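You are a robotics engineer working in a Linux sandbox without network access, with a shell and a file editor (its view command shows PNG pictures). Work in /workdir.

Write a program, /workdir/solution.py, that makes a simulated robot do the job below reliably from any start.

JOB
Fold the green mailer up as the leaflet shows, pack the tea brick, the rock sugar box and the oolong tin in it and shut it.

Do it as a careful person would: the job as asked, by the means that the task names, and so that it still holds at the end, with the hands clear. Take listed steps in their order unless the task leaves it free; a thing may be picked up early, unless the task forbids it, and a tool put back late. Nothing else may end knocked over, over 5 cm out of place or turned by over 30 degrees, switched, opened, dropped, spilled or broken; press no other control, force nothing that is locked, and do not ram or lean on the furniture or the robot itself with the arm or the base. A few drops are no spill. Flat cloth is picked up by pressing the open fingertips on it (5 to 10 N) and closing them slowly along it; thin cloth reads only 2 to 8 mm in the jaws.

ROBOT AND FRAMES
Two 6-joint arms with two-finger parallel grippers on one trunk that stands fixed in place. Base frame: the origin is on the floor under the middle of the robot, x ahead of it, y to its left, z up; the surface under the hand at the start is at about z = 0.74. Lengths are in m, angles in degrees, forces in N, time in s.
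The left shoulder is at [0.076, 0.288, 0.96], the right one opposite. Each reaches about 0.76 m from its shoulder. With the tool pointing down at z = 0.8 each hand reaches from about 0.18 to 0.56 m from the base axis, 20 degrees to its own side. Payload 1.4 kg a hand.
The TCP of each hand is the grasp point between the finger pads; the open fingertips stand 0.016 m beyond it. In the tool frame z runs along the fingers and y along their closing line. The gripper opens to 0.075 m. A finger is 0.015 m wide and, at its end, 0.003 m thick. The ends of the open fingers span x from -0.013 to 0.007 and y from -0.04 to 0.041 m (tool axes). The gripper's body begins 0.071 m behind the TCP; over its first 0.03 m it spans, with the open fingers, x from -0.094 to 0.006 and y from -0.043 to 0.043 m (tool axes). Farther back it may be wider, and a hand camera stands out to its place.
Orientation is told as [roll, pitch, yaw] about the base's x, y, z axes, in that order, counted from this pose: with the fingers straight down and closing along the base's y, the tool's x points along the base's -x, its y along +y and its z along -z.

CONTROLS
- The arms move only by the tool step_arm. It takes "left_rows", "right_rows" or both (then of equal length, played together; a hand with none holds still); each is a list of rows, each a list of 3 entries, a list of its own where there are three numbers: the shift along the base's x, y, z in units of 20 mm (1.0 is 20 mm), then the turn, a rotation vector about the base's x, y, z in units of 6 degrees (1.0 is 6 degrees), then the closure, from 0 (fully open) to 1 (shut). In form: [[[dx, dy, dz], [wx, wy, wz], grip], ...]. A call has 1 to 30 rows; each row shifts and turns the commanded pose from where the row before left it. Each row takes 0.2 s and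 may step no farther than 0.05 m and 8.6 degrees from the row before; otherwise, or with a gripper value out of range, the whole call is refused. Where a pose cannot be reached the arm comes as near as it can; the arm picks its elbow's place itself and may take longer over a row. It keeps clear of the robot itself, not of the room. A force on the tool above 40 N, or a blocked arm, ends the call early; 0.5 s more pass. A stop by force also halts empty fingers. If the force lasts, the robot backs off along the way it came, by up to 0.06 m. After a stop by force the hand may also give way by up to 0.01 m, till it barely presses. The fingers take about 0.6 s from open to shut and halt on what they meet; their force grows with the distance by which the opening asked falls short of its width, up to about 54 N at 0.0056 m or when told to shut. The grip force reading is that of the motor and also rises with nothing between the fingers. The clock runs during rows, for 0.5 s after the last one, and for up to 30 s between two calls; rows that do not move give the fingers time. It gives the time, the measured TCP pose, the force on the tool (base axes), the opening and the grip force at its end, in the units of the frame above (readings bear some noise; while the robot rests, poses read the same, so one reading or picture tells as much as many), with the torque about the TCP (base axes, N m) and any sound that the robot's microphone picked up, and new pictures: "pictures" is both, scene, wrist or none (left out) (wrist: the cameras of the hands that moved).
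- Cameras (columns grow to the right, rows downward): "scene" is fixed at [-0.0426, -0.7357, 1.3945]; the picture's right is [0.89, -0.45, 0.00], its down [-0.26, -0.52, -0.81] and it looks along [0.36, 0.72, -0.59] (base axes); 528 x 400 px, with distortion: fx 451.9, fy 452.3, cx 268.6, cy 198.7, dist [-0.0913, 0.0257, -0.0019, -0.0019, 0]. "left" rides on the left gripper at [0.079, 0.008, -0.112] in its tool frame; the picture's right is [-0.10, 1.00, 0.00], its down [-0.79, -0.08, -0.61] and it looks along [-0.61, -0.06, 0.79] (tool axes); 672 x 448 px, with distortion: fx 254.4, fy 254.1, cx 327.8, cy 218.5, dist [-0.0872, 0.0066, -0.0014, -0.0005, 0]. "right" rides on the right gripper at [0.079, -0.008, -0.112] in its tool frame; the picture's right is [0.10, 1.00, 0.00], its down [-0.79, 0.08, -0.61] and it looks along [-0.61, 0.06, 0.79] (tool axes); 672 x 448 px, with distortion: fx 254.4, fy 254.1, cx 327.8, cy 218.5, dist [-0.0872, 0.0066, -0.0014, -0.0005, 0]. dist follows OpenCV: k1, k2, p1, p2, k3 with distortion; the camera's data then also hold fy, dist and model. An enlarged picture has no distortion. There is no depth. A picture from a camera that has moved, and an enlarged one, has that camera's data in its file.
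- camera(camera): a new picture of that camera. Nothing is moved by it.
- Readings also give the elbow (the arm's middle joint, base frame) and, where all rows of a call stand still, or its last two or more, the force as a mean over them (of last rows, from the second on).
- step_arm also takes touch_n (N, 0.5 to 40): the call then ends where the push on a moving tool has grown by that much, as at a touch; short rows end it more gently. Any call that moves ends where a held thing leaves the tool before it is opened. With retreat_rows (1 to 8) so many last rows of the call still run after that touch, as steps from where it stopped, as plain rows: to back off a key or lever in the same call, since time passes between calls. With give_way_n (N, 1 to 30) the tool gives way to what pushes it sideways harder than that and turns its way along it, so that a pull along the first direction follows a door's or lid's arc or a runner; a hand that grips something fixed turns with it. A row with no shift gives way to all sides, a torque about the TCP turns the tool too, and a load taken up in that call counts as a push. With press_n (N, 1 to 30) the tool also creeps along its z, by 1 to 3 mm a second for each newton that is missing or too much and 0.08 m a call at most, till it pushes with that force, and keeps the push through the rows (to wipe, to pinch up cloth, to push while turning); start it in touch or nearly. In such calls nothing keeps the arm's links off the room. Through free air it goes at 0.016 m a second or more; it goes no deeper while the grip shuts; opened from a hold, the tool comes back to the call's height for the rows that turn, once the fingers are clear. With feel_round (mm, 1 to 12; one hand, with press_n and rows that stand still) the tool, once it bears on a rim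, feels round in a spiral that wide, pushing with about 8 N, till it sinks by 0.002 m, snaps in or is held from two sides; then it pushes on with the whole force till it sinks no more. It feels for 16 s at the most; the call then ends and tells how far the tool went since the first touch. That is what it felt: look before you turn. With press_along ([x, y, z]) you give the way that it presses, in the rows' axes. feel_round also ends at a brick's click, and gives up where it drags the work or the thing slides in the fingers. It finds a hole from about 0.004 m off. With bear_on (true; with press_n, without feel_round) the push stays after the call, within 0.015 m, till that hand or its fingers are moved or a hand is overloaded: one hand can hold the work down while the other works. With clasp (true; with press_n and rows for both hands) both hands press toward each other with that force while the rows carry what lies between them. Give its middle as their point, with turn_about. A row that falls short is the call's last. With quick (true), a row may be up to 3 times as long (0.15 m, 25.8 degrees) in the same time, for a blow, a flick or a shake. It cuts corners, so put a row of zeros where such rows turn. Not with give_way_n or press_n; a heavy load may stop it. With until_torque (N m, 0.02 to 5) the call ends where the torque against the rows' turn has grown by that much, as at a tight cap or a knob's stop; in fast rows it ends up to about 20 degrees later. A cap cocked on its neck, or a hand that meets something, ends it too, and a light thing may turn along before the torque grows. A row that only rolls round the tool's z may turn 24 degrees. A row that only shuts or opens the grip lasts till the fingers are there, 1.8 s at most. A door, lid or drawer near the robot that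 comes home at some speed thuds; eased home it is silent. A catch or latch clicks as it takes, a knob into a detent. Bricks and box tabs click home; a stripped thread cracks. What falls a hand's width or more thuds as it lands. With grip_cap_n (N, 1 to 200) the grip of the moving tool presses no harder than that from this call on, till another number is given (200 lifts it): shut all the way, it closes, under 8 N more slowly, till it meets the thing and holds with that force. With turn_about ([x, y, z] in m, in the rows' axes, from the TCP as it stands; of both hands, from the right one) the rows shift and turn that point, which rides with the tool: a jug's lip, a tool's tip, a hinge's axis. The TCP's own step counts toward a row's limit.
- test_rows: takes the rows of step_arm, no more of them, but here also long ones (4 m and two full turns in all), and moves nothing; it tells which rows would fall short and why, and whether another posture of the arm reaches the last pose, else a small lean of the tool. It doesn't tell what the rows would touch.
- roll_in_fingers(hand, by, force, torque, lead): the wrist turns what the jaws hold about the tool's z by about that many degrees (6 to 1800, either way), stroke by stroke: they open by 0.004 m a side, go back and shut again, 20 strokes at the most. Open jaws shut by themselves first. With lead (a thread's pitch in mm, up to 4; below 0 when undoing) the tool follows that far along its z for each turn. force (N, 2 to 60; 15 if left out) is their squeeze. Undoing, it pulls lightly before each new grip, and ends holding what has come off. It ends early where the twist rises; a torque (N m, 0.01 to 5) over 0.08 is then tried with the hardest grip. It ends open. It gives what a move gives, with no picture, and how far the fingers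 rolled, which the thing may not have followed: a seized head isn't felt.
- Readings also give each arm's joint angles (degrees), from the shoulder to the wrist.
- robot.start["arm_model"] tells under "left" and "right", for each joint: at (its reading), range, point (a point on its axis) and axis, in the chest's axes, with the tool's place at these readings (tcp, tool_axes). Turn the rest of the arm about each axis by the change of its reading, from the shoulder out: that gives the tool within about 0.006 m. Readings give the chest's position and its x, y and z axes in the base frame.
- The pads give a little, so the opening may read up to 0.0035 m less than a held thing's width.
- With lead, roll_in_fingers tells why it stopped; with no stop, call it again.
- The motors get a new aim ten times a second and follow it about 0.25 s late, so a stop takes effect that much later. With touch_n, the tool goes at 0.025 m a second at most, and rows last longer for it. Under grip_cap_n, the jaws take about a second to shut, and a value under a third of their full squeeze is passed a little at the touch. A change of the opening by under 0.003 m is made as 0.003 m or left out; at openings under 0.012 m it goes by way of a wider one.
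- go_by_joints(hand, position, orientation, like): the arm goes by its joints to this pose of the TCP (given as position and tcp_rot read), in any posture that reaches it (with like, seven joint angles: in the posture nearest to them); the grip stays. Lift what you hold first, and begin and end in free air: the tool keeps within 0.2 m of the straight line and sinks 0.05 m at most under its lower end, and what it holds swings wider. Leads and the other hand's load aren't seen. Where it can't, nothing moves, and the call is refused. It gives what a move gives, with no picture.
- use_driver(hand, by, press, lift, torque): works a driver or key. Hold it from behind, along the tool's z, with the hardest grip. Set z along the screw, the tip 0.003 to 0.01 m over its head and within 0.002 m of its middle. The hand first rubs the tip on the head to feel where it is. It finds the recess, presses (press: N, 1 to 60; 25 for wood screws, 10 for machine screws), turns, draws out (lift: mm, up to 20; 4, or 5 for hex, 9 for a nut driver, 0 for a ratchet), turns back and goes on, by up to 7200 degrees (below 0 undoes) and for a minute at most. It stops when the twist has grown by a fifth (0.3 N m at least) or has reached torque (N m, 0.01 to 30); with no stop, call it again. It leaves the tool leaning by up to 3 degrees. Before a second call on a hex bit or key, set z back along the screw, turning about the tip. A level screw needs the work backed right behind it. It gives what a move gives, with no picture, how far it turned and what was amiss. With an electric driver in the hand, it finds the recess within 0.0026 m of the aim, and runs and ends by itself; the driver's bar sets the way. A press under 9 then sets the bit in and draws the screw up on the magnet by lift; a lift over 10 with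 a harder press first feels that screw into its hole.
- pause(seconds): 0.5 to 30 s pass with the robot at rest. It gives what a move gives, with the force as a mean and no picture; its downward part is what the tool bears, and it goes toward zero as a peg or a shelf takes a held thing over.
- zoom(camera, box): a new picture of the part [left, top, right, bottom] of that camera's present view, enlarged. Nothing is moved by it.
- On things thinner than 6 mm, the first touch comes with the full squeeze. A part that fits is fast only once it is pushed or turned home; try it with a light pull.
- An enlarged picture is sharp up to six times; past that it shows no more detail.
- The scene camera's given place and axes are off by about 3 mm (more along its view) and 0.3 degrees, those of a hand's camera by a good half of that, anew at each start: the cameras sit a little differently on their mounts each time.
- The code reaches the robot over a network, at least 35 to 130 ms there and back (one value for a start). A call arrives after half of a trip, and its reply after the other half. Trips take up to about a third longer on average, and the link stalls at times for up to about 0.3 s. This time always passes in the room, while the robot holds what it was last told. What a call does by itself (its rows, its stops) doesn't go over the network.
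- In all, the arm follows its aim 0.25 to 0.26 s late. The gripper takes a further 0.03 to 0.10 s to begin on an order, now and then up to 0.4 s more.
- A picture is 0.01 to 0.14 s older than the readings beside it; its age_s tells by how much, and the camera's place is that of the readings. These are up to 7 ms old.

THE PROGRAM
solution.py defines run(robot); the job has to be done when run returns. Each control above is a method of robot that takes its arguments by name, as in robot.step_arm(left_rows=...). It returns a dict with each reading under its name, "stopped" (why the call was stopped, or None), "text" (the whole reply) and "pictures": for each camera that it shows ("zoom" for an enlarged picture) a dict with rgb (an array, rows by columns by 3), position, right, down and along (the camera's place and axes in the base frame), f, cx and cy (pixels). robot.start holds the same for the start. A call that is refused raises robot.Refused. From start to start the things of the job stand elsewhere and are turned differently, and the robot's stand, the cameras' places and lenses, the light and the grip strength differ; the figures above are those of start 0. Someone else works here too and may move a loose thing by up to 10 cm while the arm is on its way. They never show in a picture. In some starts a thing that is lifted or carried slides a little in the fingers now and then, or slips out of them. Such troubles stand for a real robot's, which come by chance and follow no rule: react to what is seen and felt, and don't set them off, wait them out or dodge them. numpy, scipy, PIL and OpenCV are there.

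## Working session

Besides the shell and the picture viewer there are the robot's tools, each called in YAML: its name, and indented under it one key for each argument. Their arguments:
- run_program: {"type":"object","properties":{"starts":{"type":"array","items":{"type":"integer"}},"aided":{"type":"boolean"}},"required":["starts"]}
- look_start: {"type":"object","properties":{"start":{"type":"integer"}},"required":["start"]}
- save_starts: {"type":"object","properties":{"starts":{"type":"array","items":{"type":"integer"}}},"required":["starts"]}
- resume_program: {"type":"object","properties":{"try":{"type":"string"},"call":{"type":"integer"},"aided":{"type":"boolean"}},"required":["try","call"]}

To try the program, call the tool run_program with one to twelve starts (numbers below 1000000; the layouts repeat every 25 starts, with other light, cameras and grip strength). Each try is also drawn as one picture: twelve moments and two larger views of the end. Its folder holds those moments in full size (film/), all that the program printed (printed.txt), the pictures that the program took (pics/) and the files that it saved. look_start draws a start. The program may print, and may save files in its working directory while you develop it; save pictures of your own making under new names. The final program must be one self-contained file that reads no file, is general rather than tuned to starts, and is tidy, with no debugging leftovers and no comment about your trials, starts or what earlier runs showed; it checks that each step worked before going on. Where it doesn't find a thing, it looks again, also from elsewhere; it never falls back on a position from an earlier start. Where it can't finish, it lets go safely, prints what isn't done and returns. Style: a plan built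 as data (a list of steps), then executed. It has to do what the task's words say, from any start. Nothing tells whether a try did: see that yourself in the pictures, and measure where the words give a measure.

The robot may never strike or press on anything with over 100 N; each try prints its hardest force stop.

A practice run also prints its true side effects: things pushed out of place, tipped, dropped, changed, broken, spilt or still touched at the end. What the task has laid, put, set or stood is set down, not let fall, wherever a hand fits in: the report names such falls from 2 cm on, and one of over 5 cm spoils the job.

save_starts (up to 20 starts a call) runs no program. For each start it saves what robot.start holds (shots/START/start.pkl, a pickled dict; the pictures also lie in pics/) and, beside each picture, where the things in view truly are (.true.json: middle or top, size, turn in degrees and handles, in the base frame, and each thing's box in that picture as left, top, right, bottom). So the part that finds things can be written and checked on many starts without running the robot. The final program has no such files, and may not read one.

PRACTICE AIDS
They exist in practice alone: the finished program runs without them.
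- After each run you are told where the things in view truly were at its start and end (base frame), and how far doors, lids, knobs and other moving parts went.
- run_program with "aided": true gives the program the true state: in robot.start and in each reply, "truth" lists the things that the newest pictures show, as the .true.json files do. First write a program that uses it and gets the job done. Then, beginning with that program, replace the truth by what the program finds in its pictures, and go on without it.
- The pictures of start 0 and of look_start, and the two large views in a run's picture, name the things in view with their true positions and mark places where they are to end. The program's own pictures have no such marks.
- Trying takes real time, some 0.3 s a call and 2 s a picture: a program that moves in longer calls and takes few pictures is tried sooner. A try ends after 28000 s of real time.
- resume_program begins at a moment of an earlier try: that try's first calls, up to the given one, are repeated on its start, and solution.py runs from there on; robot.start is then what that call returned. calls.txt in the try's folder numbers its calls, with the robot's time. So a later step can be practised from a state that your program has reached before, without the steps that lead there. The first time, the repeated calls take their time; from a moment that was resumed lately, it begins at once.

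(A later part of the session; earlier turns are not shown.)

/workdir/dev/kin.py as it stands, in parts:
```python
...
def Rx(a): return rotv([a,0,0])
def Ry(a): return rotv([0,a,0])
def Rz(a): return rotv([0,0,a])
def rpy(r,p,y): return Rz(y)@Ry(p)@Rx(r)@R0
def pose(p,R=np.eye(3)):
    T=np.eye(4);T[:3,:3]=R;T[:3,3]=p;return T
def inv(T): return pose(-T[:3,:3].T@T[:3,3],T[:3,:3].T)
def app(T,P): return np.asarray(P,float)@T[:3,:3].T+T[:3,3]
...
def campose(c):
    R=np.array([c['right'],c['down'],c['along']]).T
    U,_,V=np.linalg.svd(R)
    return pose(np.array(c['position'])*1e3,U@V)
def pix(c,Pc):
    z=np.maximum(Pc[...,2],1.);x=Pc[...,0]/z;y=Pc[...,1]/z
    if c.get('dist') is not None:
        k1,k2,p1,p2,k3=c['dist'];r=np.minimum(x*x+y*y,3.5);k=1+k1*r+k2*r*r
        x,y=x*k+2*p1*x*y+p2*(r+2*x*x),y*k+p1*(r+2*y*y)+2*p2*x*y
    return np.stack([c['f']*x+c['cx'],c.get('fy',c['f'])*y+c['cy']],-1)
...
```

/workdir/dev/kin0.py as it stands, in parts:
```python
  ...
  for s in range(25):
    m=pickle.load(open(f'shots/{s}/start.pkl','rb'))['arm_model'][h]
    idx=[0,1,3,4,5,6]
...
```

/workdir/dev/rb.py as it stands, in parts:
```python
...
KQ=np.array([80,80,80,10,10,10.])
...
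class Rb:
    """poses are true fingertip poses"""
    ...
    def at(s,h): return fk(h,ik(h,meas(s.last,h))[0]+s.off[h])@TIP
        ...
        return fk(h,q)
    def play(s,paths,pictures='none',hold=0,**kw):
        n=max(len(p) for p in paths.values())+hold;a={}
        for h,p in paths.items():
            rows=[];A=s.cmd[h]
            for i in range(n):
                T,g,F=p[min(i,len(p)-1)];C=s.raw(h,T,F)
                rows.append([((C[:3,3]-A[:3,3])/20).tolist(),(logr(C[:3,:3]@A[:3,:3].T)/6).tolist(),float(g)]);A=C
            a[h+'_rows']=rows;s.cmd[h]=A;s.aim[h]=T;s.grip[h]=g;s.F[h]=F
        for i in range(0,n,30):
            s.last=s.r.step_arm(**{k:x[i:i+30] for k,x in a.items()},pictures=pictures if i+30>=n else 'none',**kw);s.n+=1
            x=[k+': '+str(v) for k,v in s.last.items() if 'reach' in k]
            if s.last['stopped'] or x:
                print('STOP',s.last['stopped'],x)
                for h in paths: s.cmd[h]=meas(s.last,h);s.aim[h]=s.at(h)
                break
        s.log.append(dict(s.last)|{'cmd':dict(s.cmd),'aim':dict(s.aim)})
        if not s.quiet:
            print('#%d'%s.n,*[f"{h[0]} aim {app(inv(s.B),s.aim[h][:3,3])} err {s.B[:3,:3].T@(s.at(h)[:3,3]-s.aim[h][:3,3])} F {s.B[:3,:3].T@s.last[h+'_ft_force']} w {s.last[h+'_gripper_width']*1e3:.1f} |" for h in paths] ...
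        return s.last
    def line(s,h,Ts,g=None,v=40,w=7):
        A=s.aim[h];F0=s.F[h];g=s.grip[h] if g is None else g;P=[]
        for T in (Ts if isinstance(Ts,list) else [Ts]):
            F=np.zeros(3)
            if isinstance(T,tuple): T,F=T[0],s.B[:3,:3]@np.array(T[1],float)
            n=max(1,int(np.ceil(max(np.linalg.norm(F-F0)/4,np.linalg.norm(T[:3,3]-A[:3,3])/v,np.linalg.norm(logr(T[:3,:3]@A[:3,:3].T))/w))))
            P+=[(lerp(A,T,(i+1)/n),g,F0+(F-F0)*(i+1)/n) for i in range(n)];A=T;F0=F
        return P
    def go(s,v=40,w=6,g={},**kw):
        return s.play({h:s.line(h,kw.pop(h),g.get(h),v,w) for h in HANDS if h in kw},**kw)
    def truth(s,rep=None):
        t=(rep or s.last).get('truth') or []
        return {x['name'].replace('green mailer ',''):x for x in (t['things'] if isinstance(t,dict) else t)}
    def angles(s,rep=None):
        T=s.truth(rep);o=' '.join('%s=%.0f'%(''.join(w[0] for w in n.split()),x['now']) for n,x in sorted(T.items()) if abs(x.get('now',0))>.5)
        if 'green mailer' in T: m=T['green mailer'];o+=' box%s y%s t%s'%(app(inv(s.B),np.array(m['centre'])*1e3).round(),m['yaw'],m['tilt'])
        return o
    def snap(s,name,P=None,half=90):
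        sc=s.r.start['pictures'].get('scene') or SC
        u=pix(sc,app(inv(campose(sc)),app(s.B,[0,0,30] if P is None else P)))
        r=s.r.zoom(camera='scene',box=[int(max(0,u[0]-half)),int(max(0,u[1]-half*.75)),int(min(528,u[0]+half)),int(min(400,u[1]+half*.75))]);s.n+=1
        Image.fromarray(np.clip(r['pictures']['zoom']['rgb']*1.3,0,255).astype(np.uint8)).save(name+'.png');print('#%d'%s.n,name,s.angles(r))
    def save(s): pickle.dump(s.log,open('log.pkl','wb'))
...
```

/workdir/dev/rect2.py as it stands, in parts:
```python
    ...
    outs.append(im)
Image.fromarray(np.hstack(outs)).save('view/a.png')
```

```bash
cd /workdir; cat >> dev/rb.py <<'E'
OFF0={'left':np.array([-.84,2.01,-2.27,5.33,2.28,-2.78]),'right':np.array([.57,-.17,1.15,-2.24,1.44,1.62])}
B0=pose([400,-20,740],Rz(-37))
E
cat > dev/e5.py <<'E'
def run(robot):
    b=Rb(robot,OFF0);B=b.B=B0
    P=lambda x,y,z,r=0,p=0,yw=0:B@pose([x,y,z],rpy(r,p,yw))
    F=lambda *a:P(*a)@pose([0,37.5,0])
    b.quiet=True;b.pt['right']=np.array([0,-37.5,0])
    r=20;x=50
    b.go(left=P(-40,40,100,0,0,0),right=P(x,-130,100,0,0,0),g={'left':1,'right':0})
    H=P(-40,15,0,-30,0,0)
    b.go(left=P(-40,15,20,-30,0,0),right=P(x,-110,40,20,0,0),hold=2)
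    b.go(left=H,v=10)
    b.quiet=False
    b.go(left=(H,[0,0,-14]),hold=2)
    b.quiet=True
    b.go(right=F(x,-128,5,r,0,0),hold=1)
    b.go(right=(F(x,-126,-1,r,0,0),[0,0,-1.5]),hold=1)
    b.quiet=False
    b.go(right=(F(x,-116,-1,r,0,0),[0,6,-1.5]),hold=2,v=5)
    def arc(a,rad=57,fr=5,ft=2):
        t=np.radians(a);e=np.array([0,-np.cos(t),np.sin(t)]);n=np.array([0,np.sin(t),np.cos(t)])
        return F(*(np.array([x,-59,0])+rad*e),r,0,0),-fr*e+ft*n
    for a in (5,10,20,30,40):
        b.go(right=arc(a),hold=1,v=3)
    b.go(right=F(x,-135,36,r,0,0),hold=1)
    b.snap('a0',[0,-60,20])
    b.save()
E
cat dev/kin.py dev/rb.py dev/e5.py > solution.py
```

```text
(no output)
```

run_program:
  starts: [0]
  aided: true

```text
start 0: the program ran to its end; ended at 18 s after 14 calls; force stops 0; side effects: gift is still touched; picture: runs/012_start0/film.png
truly, at the start (base frame, m): green mailer middle [0.4, -0.02, 0.741], turned -37.0 degrees; tea brick middle [0.267, -0.202, 0.749], turned -67.0 degrees; green mailer inside top [0.402, -0.017, 0.743], turned -37.0 degrees; rock sugar box middle [0.354, -0.346, 0.75], turned 63.0 degrees; oolong tin middle [0.271, 0.373, 0.75], turned -1.0 degrees; green mailer left back ear middle [0.354, 0.122, 0.741], turned to 0.0 degrees (shut 90.0, open 0.0); green mailer left outer wall middle [0.297, 0.056, 0.741], turned to -0.0 degrees (shut 90.0, open 0.0); green mailer left wall top middle [0.271, 0.075, 0.741], turned to 0.0 degrees (shut 90.0, open 0.0); green mailer left inner wall middle [0.246, 0.094, 0.741], turned to 0.0 degrees (shut 90.0, open 0.0); green mailer back wall middle [0.452, 0.051, 0.741], turned to -0.0 degrees (shut 90.0, open 0.0); green mailer left front ear middle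 [0.251, -0.018, 0.741], turned to -0.0 degrees (shut 90.0, open 0.0); green mailer left lid wing middle [0.417, 0.185, 0.741], turned to 0.0 degrees (shut 90.0, open 0.0); green mailer front wall middle [0.347, -0.091, 0.741], turned to 0.0 degrees (shut 90.0, open 0.0); green mailer lid middle [0.504, 0.12, 0.741], turned to -0.0 degrees (shut 90.0, open 0.0); green mailer right back ear middle [0.548, -0.023, 0.741], turned to 0.0 degrees (shut 90.0, open 0.0); green mailer tuck flap middle [0.553, 0.186, 0.741], turned to -0.0 degrees (shut 90.0, open 0.0)
truly, at the end (base frame, m): green mailer middle [0.4, -0.02, 0.741], turned -37.0 degrees; tea brick middle [0.267, -0.202, 0.749], turned -67.0 degrees; green mailer inside top [0.402, -0.017, 0.743], turned -37.0 degrees; rock sugar box middle [0.354, -0.346, 0.75], turned 63.0 degrees; oolong tin middle [0.271, 0.373, 0.75], turned -1.0 degrees; green mailer back wall middle [0.452, 0.051, 0.741], turned to 0.0 degrees (shut 90.0, open 0.0); green mailer front wall middle [0.347, -0.091, 0.741], turned to 0.0 degrees (shut 90.0, open 0.0); green mailer left outer wall middle [0.297, 0.056, 0.741], turned to 0.0 degrees (shut 90.0, open 0.0); green mailer right front ear middle [0.445, -0.162, 0.742], turned to -0.0 degrees (shut 90.0, open 0.0); green mailer left back ear middle [0.354, 0.122, 0.741], turned to 0.0 degrees (shut 90.0, open 0.0); green mailer left wall top middle [0.271, 0.075, 0.741], turned to -0.0 degrees (shut 90.0, open 0.0); green mailer left front ear middle [0.251, -0.018, 0.741], turned to 0.0 degrees (shut 90.0, open 0.0); green mailer right outer wall middle [0.502, -0.096, 0.741], turned to 0.0 degrees (shut 90.0, open 0.0); green mailer lid middle [0.504, 0.12, 0.741], turned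 to -0.0 degrees (shut 90.0, open 0.0); green mailer left inner wall middle [0.246, 0.094, 0.741], turned to -0.0 degrees (shut 90.0, open 0.0); green mailer right back ear middle [0.548, -0.023, 0.741], turned to 0.0 degrees (shut 90.0, open 0.0)
truly, parts that move: green mailer left back ear turns from 90 (shut) to 0 (open) degrees: 0 at the start, 0 to 0 on the way, 0 at the end; green mailer left outer wall turns from 90 (shut) to 0 (open) degrees: -0 at the start, -0 to -0 on the way, 0 at the end; green mailer left wall top turns from 90 (shut) to 0 (open) degrees: 0 at the start, 0 to 0 on the way, -0 at the end; green mailer left inner wall turns from 90 (shut) to 0 (open) degrees: 0 at the start, 0 to 0 on the way, -0 at the end; green mailer back wall turns from 90 (shut) to 0 (open) degrees: -0 at the start, -0 to -0 on the way, 0 at the end; green mailer left front ear turns from 90 (shut) to 0 (open) degrees: -0 at the start, -0 to -0 on the way, 0 at the end; green mailer left lid wing turns from 90 (shut) to 0 (open) degrees: 0 at the start, 0 to 0 on the way, 0 at the end; green mailer front wall turns from 90 (shut) to 0 (open) degrees: 0 at the start, 0 to 0 on the way, 0 at the end
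#4 l aim [-40.  15.   0.] err [ 1.7  2.  -2.9] F [ 0.4 -0.2 13.4] w 0.0 |  box[0. 0. 1.] y-37.0 t0
#7 r aim [ 50.  -80.8  11.8] err [12.9 38.6 21. ] F [ 0.5  0.  -0.5] w 75.0 |  box[0. 0. 1.] y-37.0 t0
#8 r aim [ 50.  -80.5  17.8] err [12.  38.7 21.1] F [ 0.4  0.5 -0.9] w 75.0 |  box[0. 0. 1.] y-37.0 t0
#9 r aim [ 50.  -79.9  22.7] err [11.4 37.6 20.7] F [-0.1  0.  -0.2] w 75.0 |  box[0. 0. 1.] y-37.0 t0
#10 r aim [ 50.  -77.3  32.3] err [11.2 35.6 17.9] F [ 0.2  0.4 -0.6] w 75.0 |  box[0. 0. 1.] y-37.0 t0
#11 r aim [ 50.  -73.1  41.3] err [ 9.6 33.8 15.5] F [ 0.7  0.  -0.3] w 75.0 |  box[0. 0. 1.] y-37.0 t0
#12 r aim [ 50.  -67.4  49.5] err [ 7.6 31.5 12.7] F [ 0.6 -0.5 -0.6] w 75.0 |  box[0. 0. 1.] y-37.0 t0
#13 r aim [ 50.  -99.8  48.8] err [-0.7  1.1 -1. ] F [ 0.3 -0.2 -0.8] w 75.0 |  box[0. 0. 1.] y-37.0 t0
#14 a0  box[0. 0. 1.] y-37.0 t0
```

```bash
cd /workdir; python3 - <<'E'
s=open('dev/e5.py').read()
s=s.replace("""    b.go(right=(F(x,-126,-1,r,0,0),[0,0,-1.5]),hold=1)
    b.quiet=False
    b.go(right=(F(x,-116,-1,r,0,0),[0,6,-1.5]),hold=2,v=5)""","""    b.go(right=F(x,-128,-4,r,0,0),hold=1)
    b.quiet=False
    b.go(right=(F(x,-128,-4,r,0,0),[0,0,-3]),hold=1)
    b.go(right=(F(x,-110,-4,r,0,0),[0,2,-3]),hold=1,v=5)
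    b.go(right=(F(x,-116,-3,r,0,0),[0,6,-2]),hold=2,v=5)""")
s=s.replace("for a in (5,10,20,30,40)","for a in (0,5,10,20,30,40)")
open('dev/e5.py','w').write(s)
E
cat dev/kin.py dev/rb.py dev/e5.py > solution.py
```

```text
(no output)
```

run_program:
  starts: [0]
  aided: true

```text
start 0: the program ran to its end; ended at 22 s after 17 calls; force stops 0; side effects: gift is still touched; picture: runs/013_start0/film.png
truly, at the start (base frame, m): green mailer middle [0.4, -0.02, 0.741], turned -37.0 degrees; tea brick middle [0.267, -0.202, 0.749], turned -67.0 degrees; green mailer inside top [0.402, -0.017, 0.743], turned -37.0 degrees; rock sugar box middle [0.354, -0.346, 0.75], turned 63.0 degrees; oolong tin middle [0.271, 0.373, 0.75], turned -1.0 degrees; green mailer left back ear middle [0.354, 0.122, 0.741], turned to 0.0 degrees (shut 90.0, open 0.0); green mailer left outer wall middle [0.297, 0.056, 0.741], turned to -0.0 degrees (shut 90.0, open 0.0); green mailer left wall top middle [0.271, 0.075, 0.741], turned to 0.0 degrees (shut 90.0, open 0.0); green mailer left inner wall middle [0.246, 0.094, 0.741], turned to 0.0 degrees (shut 90.0, open 0.0); green mailer back wall middle [0.452, 0.051, 0.741], turned to -0.0 degrees (shut 90.0, open 0.0); green mailer left front ear middle [0.251, -0.018, 0.741], turned to -0.0 degrees (shut 90.0, open 0.0); green mailer left lid wing middle [0.417, 0.185, 0.741], turned to 0.0 degrees (shut 90.0, open 0.0); green mailer front wall middle [0.347, -0.091, 0.741], turned to 0.0 degrees (shut 90.0, open 0.0); green mailer lid middle [0.504, 0.12, 0.741], turned to -0.0 degrees (shut 90.0, open 0.0); green mailer right back ear middle [0.548, -0.023, 0.741], turned to 0.0 degrees (shut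 90.0, open 0.0); green mailer tuck flap middle [0.553, 0.186, 0.741], turned to -0.0 degrees (shut 90.0, open 0.0)
truly, at the end (base frame, m): green mailer middle [0.4, -0.019, 0.741], turned -36.0 degrees; tea brick middle [0.267, -0.202, 0.749], turned -67.0 degrees; green mailer inside top [0.403, -0.016, 0.743], turned -36.0 degrees; rock sugar box middle [0.354, -0.346, 0.75], turned 63.0 degrees; oolong tin middle [0.271, 0.373, 0.75], turned -1.0 degrees; green mailer back wall middle [0.452, 0.052, 0.742], turned to 0.0 degrees (shut 90.0, open 0.0); green mailer front wall middle [0.349, -0.09, 0.741], turned to 0.0 degrees (shut 90.0, open 0.0); green mailer left outer wall middle [0.297, 0.056, 0.742], turned to 0.0 degrees (shut 90.0, open 0.0); green mailer right front ear middle [0.447, -0.161, 0.742], turned to 0.0 degrees (shut 90.0, open 0.0); green mailer left back ear middle [0.354, 0.122, 0.742], turned to 0.0 degrees (shut 90.0, open 0.0); green mailer left wall top middle [0.271, 0.075, 0.742], turned to -0.0 degrees (shut 90.0, open 0.0); green mailer left front ear middle [0.252, -0.018, 0.742], turned to 0.0 degrees (shut 90.0, open 0.0); green mailer right outer wall middle [0.503, -0.094, 0.742], turned to 0.0 degrees (shut 90.0, open 0.0); green mailer lid middle [0.503, 0.122, 0.742], turned to -0.0 degrees (shut 90.0, open 0.0); green mailer left inner wall middle [0.246, 0.094, 0.742], turned to -0.0 degrees (shut 90.0, open 0.0); green mailer right back ear middle [0.549, -0.021, 0.742], turned to 0.0 degrees (shut 90.0, open 0.0)
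truly, parts that move: green mailer left back ear turns from 90 (shut) to 0 (open) degrees: 0 at the start, 0 to 0 on the way, 0 at the end; green mailer left outer wall turns from 90 (shut) to 0 (open) degrees: -0 at the start, -0 to -0 on the way, 0 at the end; green mailer left wall top turns from 90 (shut) to 0 (open) degrees: 0 at the start, 0 to 0 on the way, -0 at the end; green mailer left inner wall turns from 90 (shut) to 0 (open) degrees: 0 at the start, 0 to 0 on the way, -0 at the end; green mailer back wall turns from 90 (shut) to 0 (open) degrees: -0 at the start, -0 to -0 on the way, 0 at the end; green mailer left front ear turns from 90 (shut) to 0 (open) degrees: -0 at the start, -0 to -0 on the way, 0 at the end; green mailer left lid wing turns from 90 (shut) to 0 (open) degrees: 0 at the start, 0 to 0 on the way, 0 at the end; green mailer front wall turns from 90 (shut) to 0 (open) degrees: 0 at the start, 0 to 0 on the way, 0 at the end
#4 l aim [-40.  15.   0.] err [ 1.1  2.1 -2.8] F [ 0.6 -0.2 13.2] w 0.0 |  box[0. 0. 1.] y-37.0 t0
#7 r aim [ 50.  -92.8   8.8] err [ 0.9 -1.7  0.1] F [ 0.6 -0.5  3.1] w 74.9 |  box[0. 0. 1.] y-37.0 t0
#8 r aim [ 50.  -74.8   8.8] err [  0.5 -16.9  -1.6] F [ 1.  -5.1  7.9] w 75.0 |  box[0. 0. 1.] y-37.0 t0
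#9 r aim [ 50.  -80.8   9.8] err [10.3 28.  11.7] F [-0.6 -0.1  0.2] w 75.0 |  box[-1.  1.  1.] y-36.0 t0
#10 r aim [ 50.  -80.8  12.8] err [12.2 38.2 22.3] F [ 0.3  0.6 -0.6] w 75.0 |  box[-1.  1.  1.] y-36.0 t0
#11 r aim [ 50.  -80.5  17.8] err [11.7 37.6 21. ] F [ 0.7  0.  -0.3] w 75.0 |  box[-1.  1.  1.] y-36.0 t0
#12 r aim [ 50.  -79.9  22.7] err [12.1 37.2 20.8] F [0.7 0.3 0.3] w 75.0 |  box[-1.  1.  1.] y-36.0 t0
#13 r aim [ 50.  -77.3  32.3] err [10.2 36.3 19. ] F [-0.1  0.  -0.8] w 75.0 |  box[-1.  1.  1.] y-36.0 t0
#14 r aim [ 50.  -73.1  41.3] err [ 8.7 33.7 15.3] F [-0.3 -0.2  0.4] w 75.0 |  box[-1.  1.  1.] y-36.0 t0
#15 r aim [ 50.  -67.4  49.5] err [ 8.  30.4 13. ] F [-0.9 -1.1 -0.4] w 75.0 |  box[-1.  1.  1.] y-36.0 t0
#16 r aim [ 50.  -99.8  48.8] err [-1.   0.6 -1.9] F [ 1.4  1.7 -0.4] w 75.0 |  box[-1.  1.  1.] y-36.0 t0
#17 a0  box[-1.  1.  1.] y-36.0 t0
```

```bash
cd /workdir; python3 - <<'E'
s=open('dev/e5.py').read()
a=s.index("    b.go(right=F(x,-128,5");e=s.index("    def arc")
s=s[:a]+"""    b.go(right=F(x,-122,8,r,0,0),hold=1)
    b.go(right=F(x,-122,-2,r,0,0),hold=1)
    b.quiet=False
    b.go(right=(F(x,-122,-3,r,0,0),[0,0,-3]),hold=1)
    for f in (2,3.5,5,6.5): b.go(right=(F(x,-117,-3,r,0,0),[0,f,-3]),hold=1,v=5)
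"""+s[e:]
s=s.replace("r=20;x=50","r=12;x=50").replace("ft=2","ft=1.5").replace("fr=5","fr=6").replace("(0,5,10,20,30,40)","(-3,0,5,10,20,30,40)")
open('dev/e5.py','w').write(s)
E
cat dev/kin.py dev/rb.py dev/e5.py > solution.py
```

```text
(no output)
```

run_program:
  starts: [0]
  aided: true

```text
start 0: the program ran to its end; ended at 24 s after 20 calls; force stops 0; side effects: gift is still touched; picture: runs/014_start0/film.png
truly, at the start (base frame, m): green mailer middle [0.4, -0.02, 0.741], turned -37.0 degrees; tea brick middle [0.267, -0.202, 0.749], turned -67.0 degrees; green mailer inside top [0.402, -0.017, 0.743], turned -37.0 degrees; rock sugar box middle [0.354, -0.346, 0.75], turned 63.0 degrees; oolong tin middle [0.271, 0.373, 0.75], turned -1.0 degrees; green mailer left back ear middle [0.354, 0.122, 0.741], turned to 0.0 degrees (shut 90.0, open 0.0); green mailer left outer wall middle [0.297, 0.056, 0.741], turned to -0.0 degrees (shut 90.0, open 0.0); green mailer left wall top middle [0.271, 0.075, 0.741], turned to 0.0 degrees (shut 90.0, open 0.0); green mailer left inner wall middle [0.246, 0.094, 0.741], turned to 0.0 degrees (shut 90.0, open 0.0); green mailer back wall middle [0.452, 0.051, 0.741], turned to -0.0 degrees (shut 90.0, open 0.0); green mailer left front ear middle [0.251, -0.018, 0.741], turned to -0.0 degrees (shut 90.0, open 0.0); green mailer left lid wing middle [0.417, 0.185, 0.741], turned to 0.0 degrees (shut 90.0, open 0.0); green mailer front wall middle [0.347, -0.091, 0.741], turned to 0.0 degrees (shut 90.0, open 0.0); green mailer lid middle [0.504, 0.12, 0.741], turned to -0.0 degrees (shut 90.0, open 0.0); green mailer right back ear middle [0.548, -0.023, 0.741], turned to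 0.0 degrees (shut 90.0, open 0.0); green mailer tuck flap middle [0.553, 0.186, 0.741], turned to -0.0 degrees (shut 90.0, open 0.0)
truly, at the end (base frame, m): green mailer middle [0.404, -0.016, 0.741], turned -35.0 degrees; tea brick middle [0.267, -0.202, 0.749], turned -67.0 degrees; green mailer inside top [0.406, -0.013, 0.743], turned -35.0 degrees; rock sugar box middle [0.354, -0.346, 0.75], turned 63.0 degrees; oolong tin middle [0.271, 0.373, 0.75], turned -1.0 degrees; green mailer back wall middle [0.454, 0.057, 0.742], turned to 0.0 degrees (shut 90.0, open 0.0); green mailer front wall middle [0.354, -0.088, 0.742], turned to 0.8 degrees (shut 90.0, open 0.0); green mailer left outer wall middle [0.299, 0.057, 0.742], turned to 0.0 degrees (shut 90.0, open 0.0); green mailer right front ear middle [0.454, -0.156, 0.742], turned to 0.0 degrees (shut 90.0, open 0.0); green mailer left back ear middle [0.354, 0.124, 0.742], turned to 0.0 degrees (shut 90.0, open 0.0); green mailer left wall top middle [0.273, 0.075, 0.742], turned to -0.0 degrees (shut 90.0, open 0.0); green mailer left front ear middle [0.255, -0.018, 0.742], turned to 0.0 degrees (shut 90.0, open 0.0); green mailer right outer wall middle [0.509, -0.089, 0.742], turned to 0.0 degrees (shut 90.0, open 0.0); green mailer lid middle [0.504, 0.127, 0.742], turned to -0.0 degrees (shut 90.0, open 0.0); green mailer left inner wall middle [0.247, 0.093, 0.742], turned to -0.0 degrees (shut 90.0, open 0.0); green mailer right back ear middle [0.553, -0.014, 0.742], turned to 0.0 degrees (shut 90.0, open 0.0)
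truly, parts that move: green mailer left back ear turns from 90 (shut) to 0 (open) degrees: 0 at the start, 0 to 0 on the way, 0 at the end; green mailer left outer wall turns from 90 (shut) to 0 (open) degrees: -0 at the start, -0 to -0 on the way, 0 at the end; green mailer left wall top turns from 90 (shut) to 0 (open) degrees: 0 at the start, 0 to 0 on the way, -0 at the end; green mailer left inner wall turns from 90 (shut) to 0 (open) degrees: 0 at the start, 0 to 0 on the way, -0 at the end; green mailer back wall turns from 90 (shut) to 0 (open) degrees: -0 at the start, -0 to -0 on the way, 0 at the end; green mailer left front ear turns from 90 (shut) to 0 (open) degrees: -0 at the start, -0 to -0 on the way, 0 at the end; green mailer left lid wing turns from 90 (shut) to 0 (open) degrees: 0 at the start, 0 to 0 on the way, 0 at the end; green mailer front wall turns from 90 (shut) to 0 (open) degrees: 0 at the start, 0 to 0.8 on the way, 0.8 at the end
#4 l aim [-40.  15.   0.] err [ 0.3  2.  -2.9] F [-0.6 -0.6 12.9] w 0.0 |  box[0. 0. 1.] y-37.0 t0
#7 r aim [ 50.  -85.3   4.8] err [ 0.4 -2.8 -1.1] F [ 1.1 -0.2  4.3] w 74.9 |  box[0. 0. 1.] y-37.0 t0
#8 r aim [ 50.  -80.3   4.8] err [ 1.  -1.5 -0.4] F [-0.7 -1.5  2.5] w 75.0 |  box[0. 0. 1.] y-37.0 t0
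#9 r aim [ 50.  -80.3   4.8] err [2.4 3.3 0.2] F [-0.5 -2.3  2.7] w 75.0 |  box[0. 0. 1.] y-36.0 t0
#10 r aim [ 50.  -80.3   4.8] err [2.6 4.7 0.6] F [ 0.1 -3.6  0. ] w 75.0 |  box[-1.  1.  1.] y-36.0 t0
#11 r aim [ 50.  -80.3   4.8] err [ 5.1 11.2  2.6] F [-0.7 -2.2  0.3] w 75.0 |  box[1. 6. 1.] y-35.0 t0
#12 r aim [ 50.  -79.2   4.8] err [ 5.1 10.6  3.4] F [ 1.2 -5.1 -1.3] w 75.0 | fw=1 box[1. 6. 1.] y-35.0 t0
#13 r aim [ 50.  -79.3   7.8] err [14.3 42.6 21.2] F [ 0.3 -0.8 -0.7] w 75.0 | fw=1 box[1. 6. 1.] y-35.0 t0
#14 r aim [ 50.  -79.1  12.8] err [14.4 44.7 19.4] F [ 0.7 -0.2 -0.8] w 75.0 | fw=1 box[1. 6. 1.] y-35.0 t0
#15 r aim [ 50.  -78.5  17.7] err [13.5 46.5 19.9] F [0.  0.6 0.1] w 75.0 | fw=1 box[1. 6. 1.] y-35.0 t0
#16 r aim [ 50.  -75.9  27.3] err [12.  43.4 15.3] F [0.1 0.4 0. ] w 75.0 | fw=1 box[1. 6. 1.] y-35.0 t0
#17 r aim [ 50.  -71.7  36.3] err [ 9.9 40.7 13.2] F [-0.3 -0.3 -1. ] w 75.0 | fw=1 box[1. 6. 1.] y-35.0 t0
#18 r aim [ 50.  -66.   44.4] err [ 8.3 36.5  9.7] F [ 0.6 -0.1 -0.1] w 75.0 | fw=1 box[1. 6. 1.] y-35.0 t0
#19 r aim [ 50.  -98.3  43.8] err [-1.7  0.8 -1.4] F [-0.6  0.9 -0.3] w 75.0 | fw=1 box[1. 6. 1.] y-35.0 t0
#20 a0 fw=1 box[1. 6. 1.] y-35.0 t0
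```

```bash
cd /workdir; cat >> dev/rb.py <<'E'
def reB(b):
    m=b.truth().get('green mailer')
    if m: b.B=pose([m['centre'][0]*1e3,m['centre'][1]*1e3,740],Rz(m['yaw']))
E
cat > dev/e5.py <<'E'
def run(robot):
    b=Rb(robot,OFF0);B=b.B=B0
    P=lambda x,y,z,r=0,p=0,yw=0:b.B@pose([x,y,z],rpy(r,p,yw))
    F=lambda *a:P(*a)@pose([0,37.5,0])
    b.quiet=True;b.pt['right']=np.array([0,-37.5,0])
    x=30
    b.go(left=P(-40,40,100,0,0,0),right=P(x,-130,100,0,0,0),g={'left':1,'right':0})
    H=P(-20,15,-3,-30,0,0)
    b.go(left=P(-20,15,20,-30,0,0),right=P(x,-110,40,20,0,0),hold=2)
    b.go(left=H,v=10)
    b.go(left=(H,[0,-3,-26]),hold=2)
    for r,N in ((12,5),(12,9),(25,9),(35,9)):
        reB(b)
        b.quiet=True
        b.go(right=F(x,-135,30,r,0,0),hold=1)
        b.go(right=F(x,-122,8,r,0,0),hold=1)
        b.go(right=F(x,-122,-2,r,0,0),hold=1)
        b.go(right=(F(x,-122,-3,r,0,0),[0,0,-3]),hold=1)
        b.go(right=[(F(x,-115,-3,r,0,0),[0,f,-4]) for f in np.linspace(1,N,6)],hold=1,v=5)
        o=[]
        for z,fz in ((-3,-4),(-3,-2),(-3,-1),(-3,0),(-1,0),(1,0),(3,0),(6,0),(9,0),(12,0),(16,0),(20,0),(25,0)):
            b.go(right=(F(x,-115+z*z/116*(z>0),z,r,0,0),[0,N,fz]),v=3)
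            p=app(inv(b.B)@b.at('right'),[0,-37.5,0])
            t=b.truth()
            o.append('%.0f,%.1f:%s'%(p[1],p[2],t.get('front wall',{}).get('now')))
            if p[1]>-95: break
        print(r,N,*o,b.angles())
        b.go(right=F(x,-135,30,r,0,0),hold=1)
        print(b.angles())
    b.save()
E
cat dev/kin.py dev/rb.py dev/e5.py > solution.py
```

```text
(no output)
```

run_program:
  starts: [0]
  aided: true

```text
start 0: the program ran to its end; ended at 58 s after 52 calls; force stops 0; side effects: gift is still touched; picture: runs/015_start0/film.png
truly, at the start (base frame, m): green mailer middle [0.4, -0.02, 0.741], turned -37.0 degrees; tea brick middle [0.267, -0.202, 0.749], turned -67.0 degrees; green mailer inside top [0.402, -0.017, 0.743], turned -37.0 degrees; rock sugar box middle [0.354, -0.346, 0.75], turned 63.0 degrees; oolong tin middle [0.271, 0.373, 0.75], turned -1.0 degrees; green mailer left back ear middle [0.354, 0.122, 0.741], turned to 0.0 degrees (shut 90.0, open 0.0); green mailer left outer wall middle [0.297, 0.056, 0.741], turned to -0.0 degrees (shut 90.0, open 0.0); green mailer left wall top middle [0.271, 0.075, 0.741], turned to 0.0 degrees (shut 90.0, open 0.0); green mailer left inner wall middle [0.246, 0.094, 0.741], turned to 0.0 degrees (shut 90.0, open 0.0); green mailer back wall middle [0.452, 0.051, 0.741], turned to -0.0 degrees (shut 90.0, open 0.0); green mailer left front ear middle [0.251, -0.018, 0.741], turned to -0.0 degrees (shut 90.0, open 0.0); green mailer left lid wing middle [0.417, 0.185, 0.741], turned to 0.0 degrees (shut 90.0, open 0.0); green mailer front wall middle [0.347, -0.091, 0.741], turned to 0.0 degrees (shut 90.0, open 0.0); green mailer lid middle [0.504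, 0.12, 0.741], turned to -0.0 degrees (shut 90.0, open 0.0); green mailer right back ear middle [0.548, -0.023, 0.741], turned to 0.0 degrees (shut 90.0, open 0.0); green mailer tuck flap middle [0.553, 0.186, 0.741], turned to -0.0 degrees (shut 90.0, open 0.0)
truly, at the end (base frame, m): green mailer middle [0.4, -0.02, 0.741], turned -36.0 degrees; tea brick middle [0.267, -0.202, 0.749], turned -67.0 degrees; green mailer inside top [0.403, -0.016, 0.743], turned -36.0 degrees; rock sugar box middle [0.354, -0.346, 0.75], turned 63.0 degrees; oolong tin middle [0.271, 0.373, 0.75], turned -1.0 degrees; green mailer back wall middle [0.453, 0.051, 0.742], turned to 0.0 degrees (shut 90.0, open 0.0); green mailer front wall middle [0.348, -0.09, 0.741], turned to 0.0 degrees (shut 90.0, open 0.0); green mailer right front ear middle [0.446, -0.161, 0.742], turned to 0.0 degrees (shut 90.0, open 0.0); green mailer left outer wall middle [0.298, 0.056, 0.742], turned to 0.0 degrees (shut 90.0, open 0.0); green mailer left back ear middle [0.354, 0.122, 0.742], turned to 0.0 degrees (shut 90.0, open 0.0); green mailer right outer wall middle [0.503, -0.095, 0.742], turned to 0.0 degrees (shut 90.0, open 0.0); green mailer right back ear middle [0.549, -0.022, 0.742], turned to 0.0 degrees (shut 90.0, open 0.0); green mailer left wall top middle [0.272, 0.075, 0.742], turned to -0.0 degrees (shut 90.0, open 0.0); green mailer lid middle [0.504, 0.121, 0.742], turned to -0.0 degrees (shut 90.0, open 0.0); green mailer left front ear middle [0.251, -0.018, 0.742], turned to 0.0 degrees (shut 90.0, open 0.0); green mailer right wall top middle [0.529, -0.115, 0.742], turned to -0.0 degrees (shut 90.0, open 0.0)
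truly, parts that move: green mailer left back ear turns from 90 (shut) to 0 (open) degrees: 0 at the start, 0 to 0 on the way, 0 at the end; green mailer left outer wall turns from 90 (shut) to 0 (open) degrees: -0 at the start, -0 to -0 on the way, 0 at the end; green mailer left wall top turns from 90 (shut) to 0 (open) degrees: 0 at the start, 0 to 0 on the way, -0 at the end; green mailer left inner wall turns from 90 (shut) to 0 (open) degrees: 0 at the start, 0 to 0 on the way, 0 at the end; green mailer back wall turns from 90 (shut) to 0 (open) degrees: -0 at the start, -0 to -0 on the way, 0 at the end; green mailer left front ear turns from 90 (shut) to 0 (open) degrees: -0 at the start, -0 to -0 on the way, 0 at the end; green mailer left lid wing turns from 90 (shut) to 0 (open) degrees: 0 at the start, 0 to 0 on the way, 0 at the end; green mailer front wall turns from 90 (shut) to 0 (open) degrees: 0 at the start, 0 to 12.3 on the way, 0 at the end
12 5 -113,-3.3:0.0 -113,-3.1:0.0 -113,-3.0:0.1 -113,-2.9:0.3 -113,-2.8:0.3 -113,-1.6:1.2 -113,-0.2:2.7 -113,2.1:4.9 -113,4.1:6.9 -87,12.1:0.0  box[0. 0. 1.] y-37.0 t0
 box[0. 0. 1.] y-37.0 t0
12 9 -111,-2.8:-0.0 -111,-2.7:0.0 -111,-2.6:-0.0 -111,-2.4:0.0 -111,-1.9:0.6 -111,-1.0:1.4 -111,0.1:2.7 -111,2.4:4.9 -110,5.4:8.0 -110,6.8:9.3 -109,9.9:12.3 -49,36.0:-0.0  box[0. 0. 1.] y-36.0 t0
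 box[0. 0. 1.] y-36.0 t0
25 9 -63,20.3:0.0  box[0. 0. 1.] y-36.0 t0
 box[0. 0. 1.] y-36.0 t0
35 9 -74,19.5:0.0  box[0. 0. 1.] y-36.0 t0
 box[0. 0. 1.] y-36.0 t0
```

```bash
cd /workdir
cat > dev/lay.py <<'E'
import sys;sys.path.insert(0,'dev')
from kin import *
s_=4
X,Y=np.meshgrid(np.arange(1050,50,-s_),np.arange(700,-800,-s_),indexing='ij')
ims=[]
for s in range(25):
    d=pickle.load(open(f'shots/{s}/start.pkl','rb'));c=d['pictures']['scene']
    u=pix(c,app(inv(campose(c)),np.stack([X,Y,X*0+740],-1))).astype(np.float32)
    im=cv2.remap(c['rgb'],u[...,0],u[...,1],cv2.INTER_LINEAR)
    for x in (200,400,600,800): cv2.line(im,(0,(1050-x)//s_),(400,(1050-x)//s_),(255,0,0),1)
    for y in (-300,0,300): cv2.line(im,((700-y)//s_,0),((700-y)//s_,400),(255,0,0),1)
    cv2.putText(im,str(s),(2,15),0,0.6,(255,255,0),2)
    ims.append(im)
Image.fromarray(np.vstack([np.hstack(ims[i:i+5]) for i in range(0,25,5)])).save('view/a.png')
E
python3 dev/lay.py
```

```text
(no output)
```

View /workdir/view/a.png

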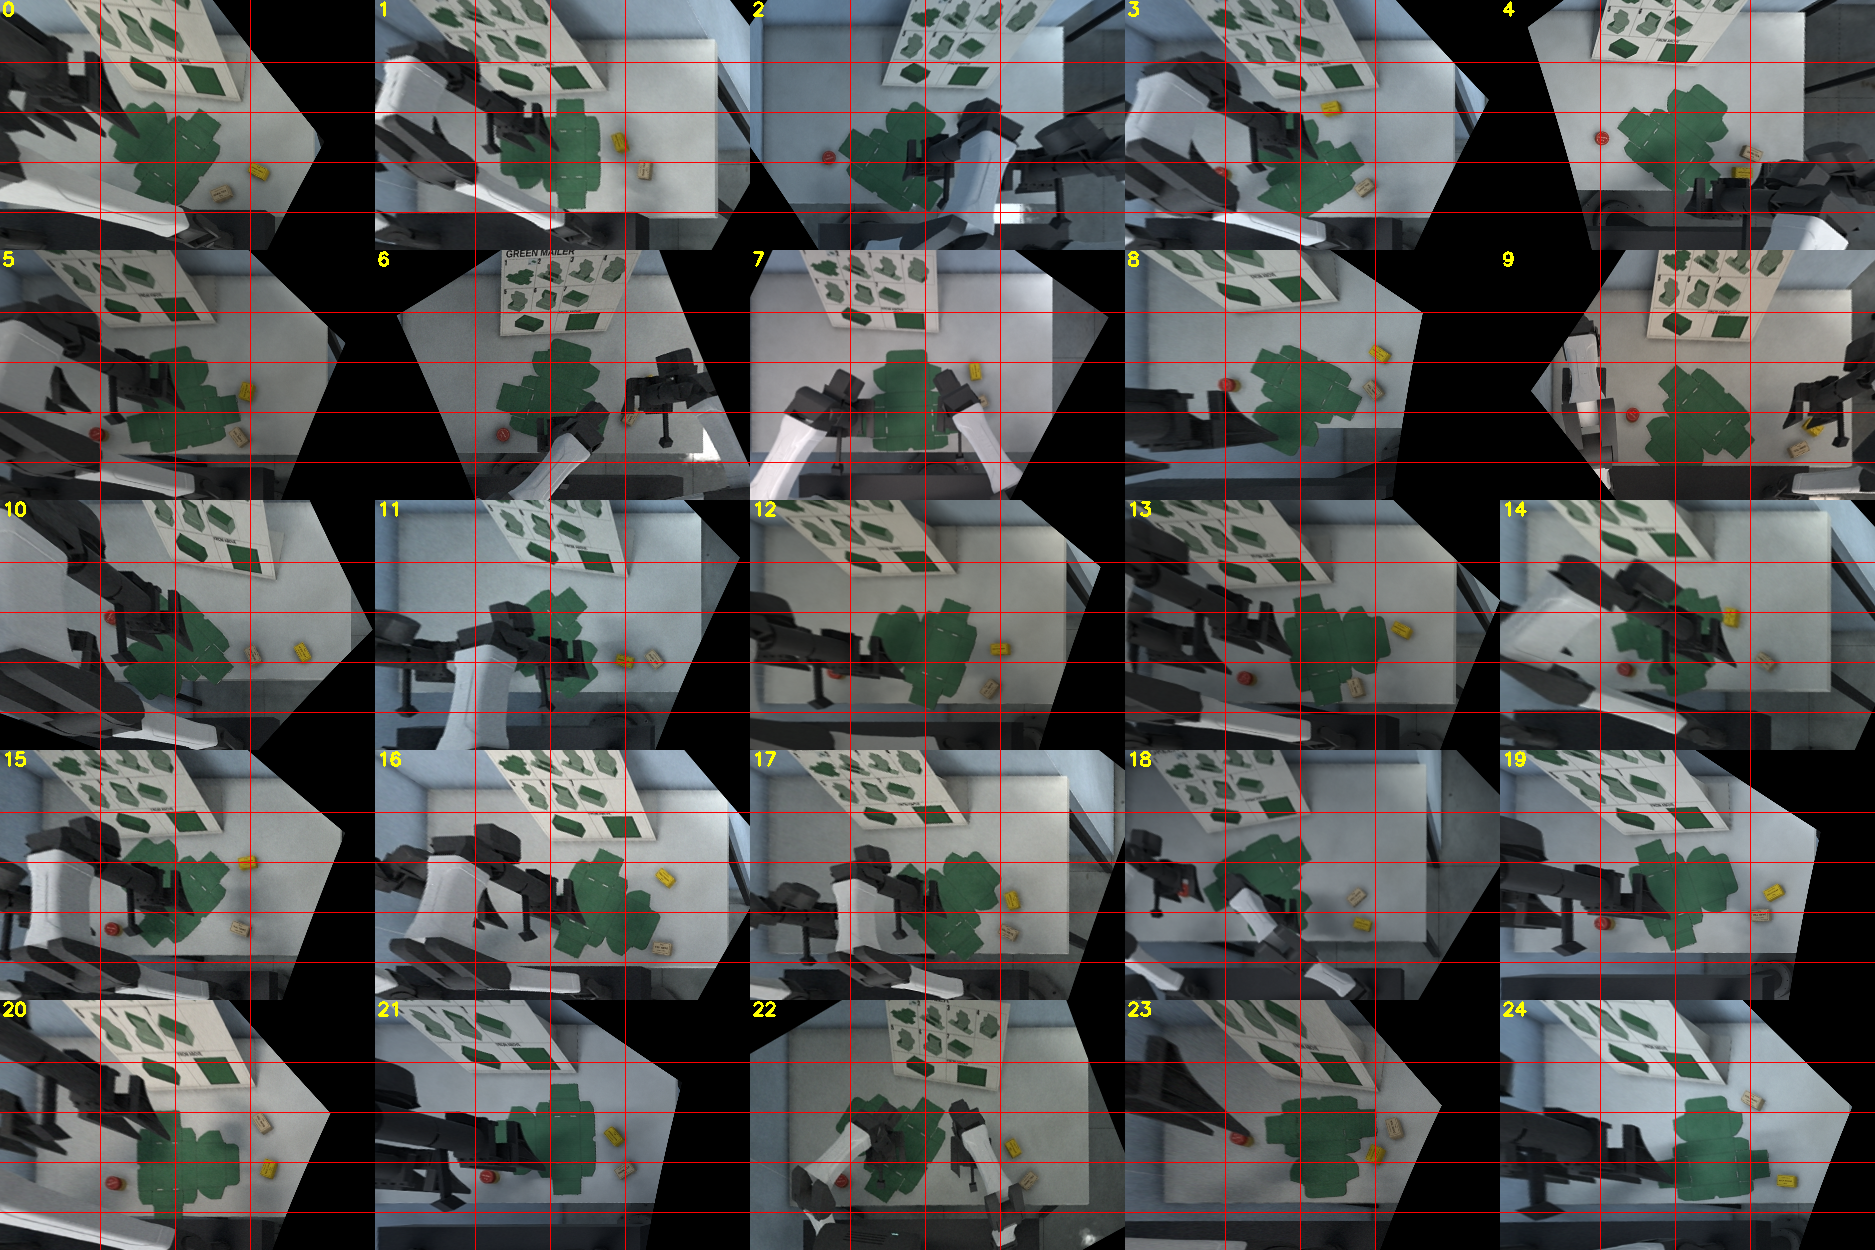

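```bash
cd /workdir
cat >> dev/rb.py <<'E'
OFF4={'left':np.array([-1.18,1.54,-1.84,3.11,-.41,-1.51]),'right':np.array([.36,-.45,1.54,-2.37,.22,-1.43])}
B4=pose([446,29,740],Rz(-128))
E
cat > dev/e6.py <<'E'
def run(robot):
    b=Rb(robot,OFF4);b.B=B4
    P=lambda x,y,z,r=0,p=0,yw=0:b.B@pose([x,y,z],rpy(0,0,yw)@np.eye(3) if r==p==0 else Rx(r)@Ry(p)@rpy(0,0,yw))
    b.quiet=True
    b.go(left=P(0,30,100,0,0,90),right=pose([330,-250,900],rpy(0,0,0)))
    b.go(left=P(0,30,15,0,0,90),hold=1)
    b.go(left=P(0,30,0,0,0,90),hold=1,v=10)
    b.go(left=(P(0,30,0,0,0,90),[0,0,-9]),hold=1)
    b.quiet=False
    b.B=pose([362,0,740],Rz(-90))
    b.go(left=(P(0,30,0,0,0,90),[0,0,-9]),hold=2,v=15,w=4)
    b.go(left=P(0,30,0,0,0,90))
    b.go(left=P(0,30,40,0,0,90))
    reB(b)
    b.quiet=True
    H=P(-50,35,-2,-10,-25,90)
    b.go(left=P(-50,35,30,-10,-25,90),right=P(60,-150,120,0,0,180),g={'left':1})
    b.go(left=H,v=10,hold=1)
    b.go(left=(H,[0,0,-20]))
    b.pt['right']=np.array([0,37.5,0])
    G=lambda x,y,z,r=35:P(x,y,z,r,0,180)@pose([0,-37.5,0])
    x=60
    b.go(right=G(x,-140,30))
    b.go(right=G(x,-135,-15),hold=1)
    b.quiet=False
    def arc(a,rad=47,d=4,ft=0):
        t=np.radians(a);e=np.array([0,-np.cos(t),np.sin(t)]);n=np.array([0,np.sin(t),np.cos(t)])
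        return np.array([x,-59,0])+rad*e-d*n
    for a in (20,40):
        b.go(right=[G(*arc(k),r=35) for k in np.arange(-15,a+1,5)],hold=1,v=8)
        b.snap('a%d'%a)
        b.go(right=[G(*arc(k),r=35) for k in np.arange(a,-16,-5)],hold=1,v=8)
    b.save()
E
cat dev/kin.py dev/rb.py dev/e6.py > solution.py
```

```text
(no output)
```

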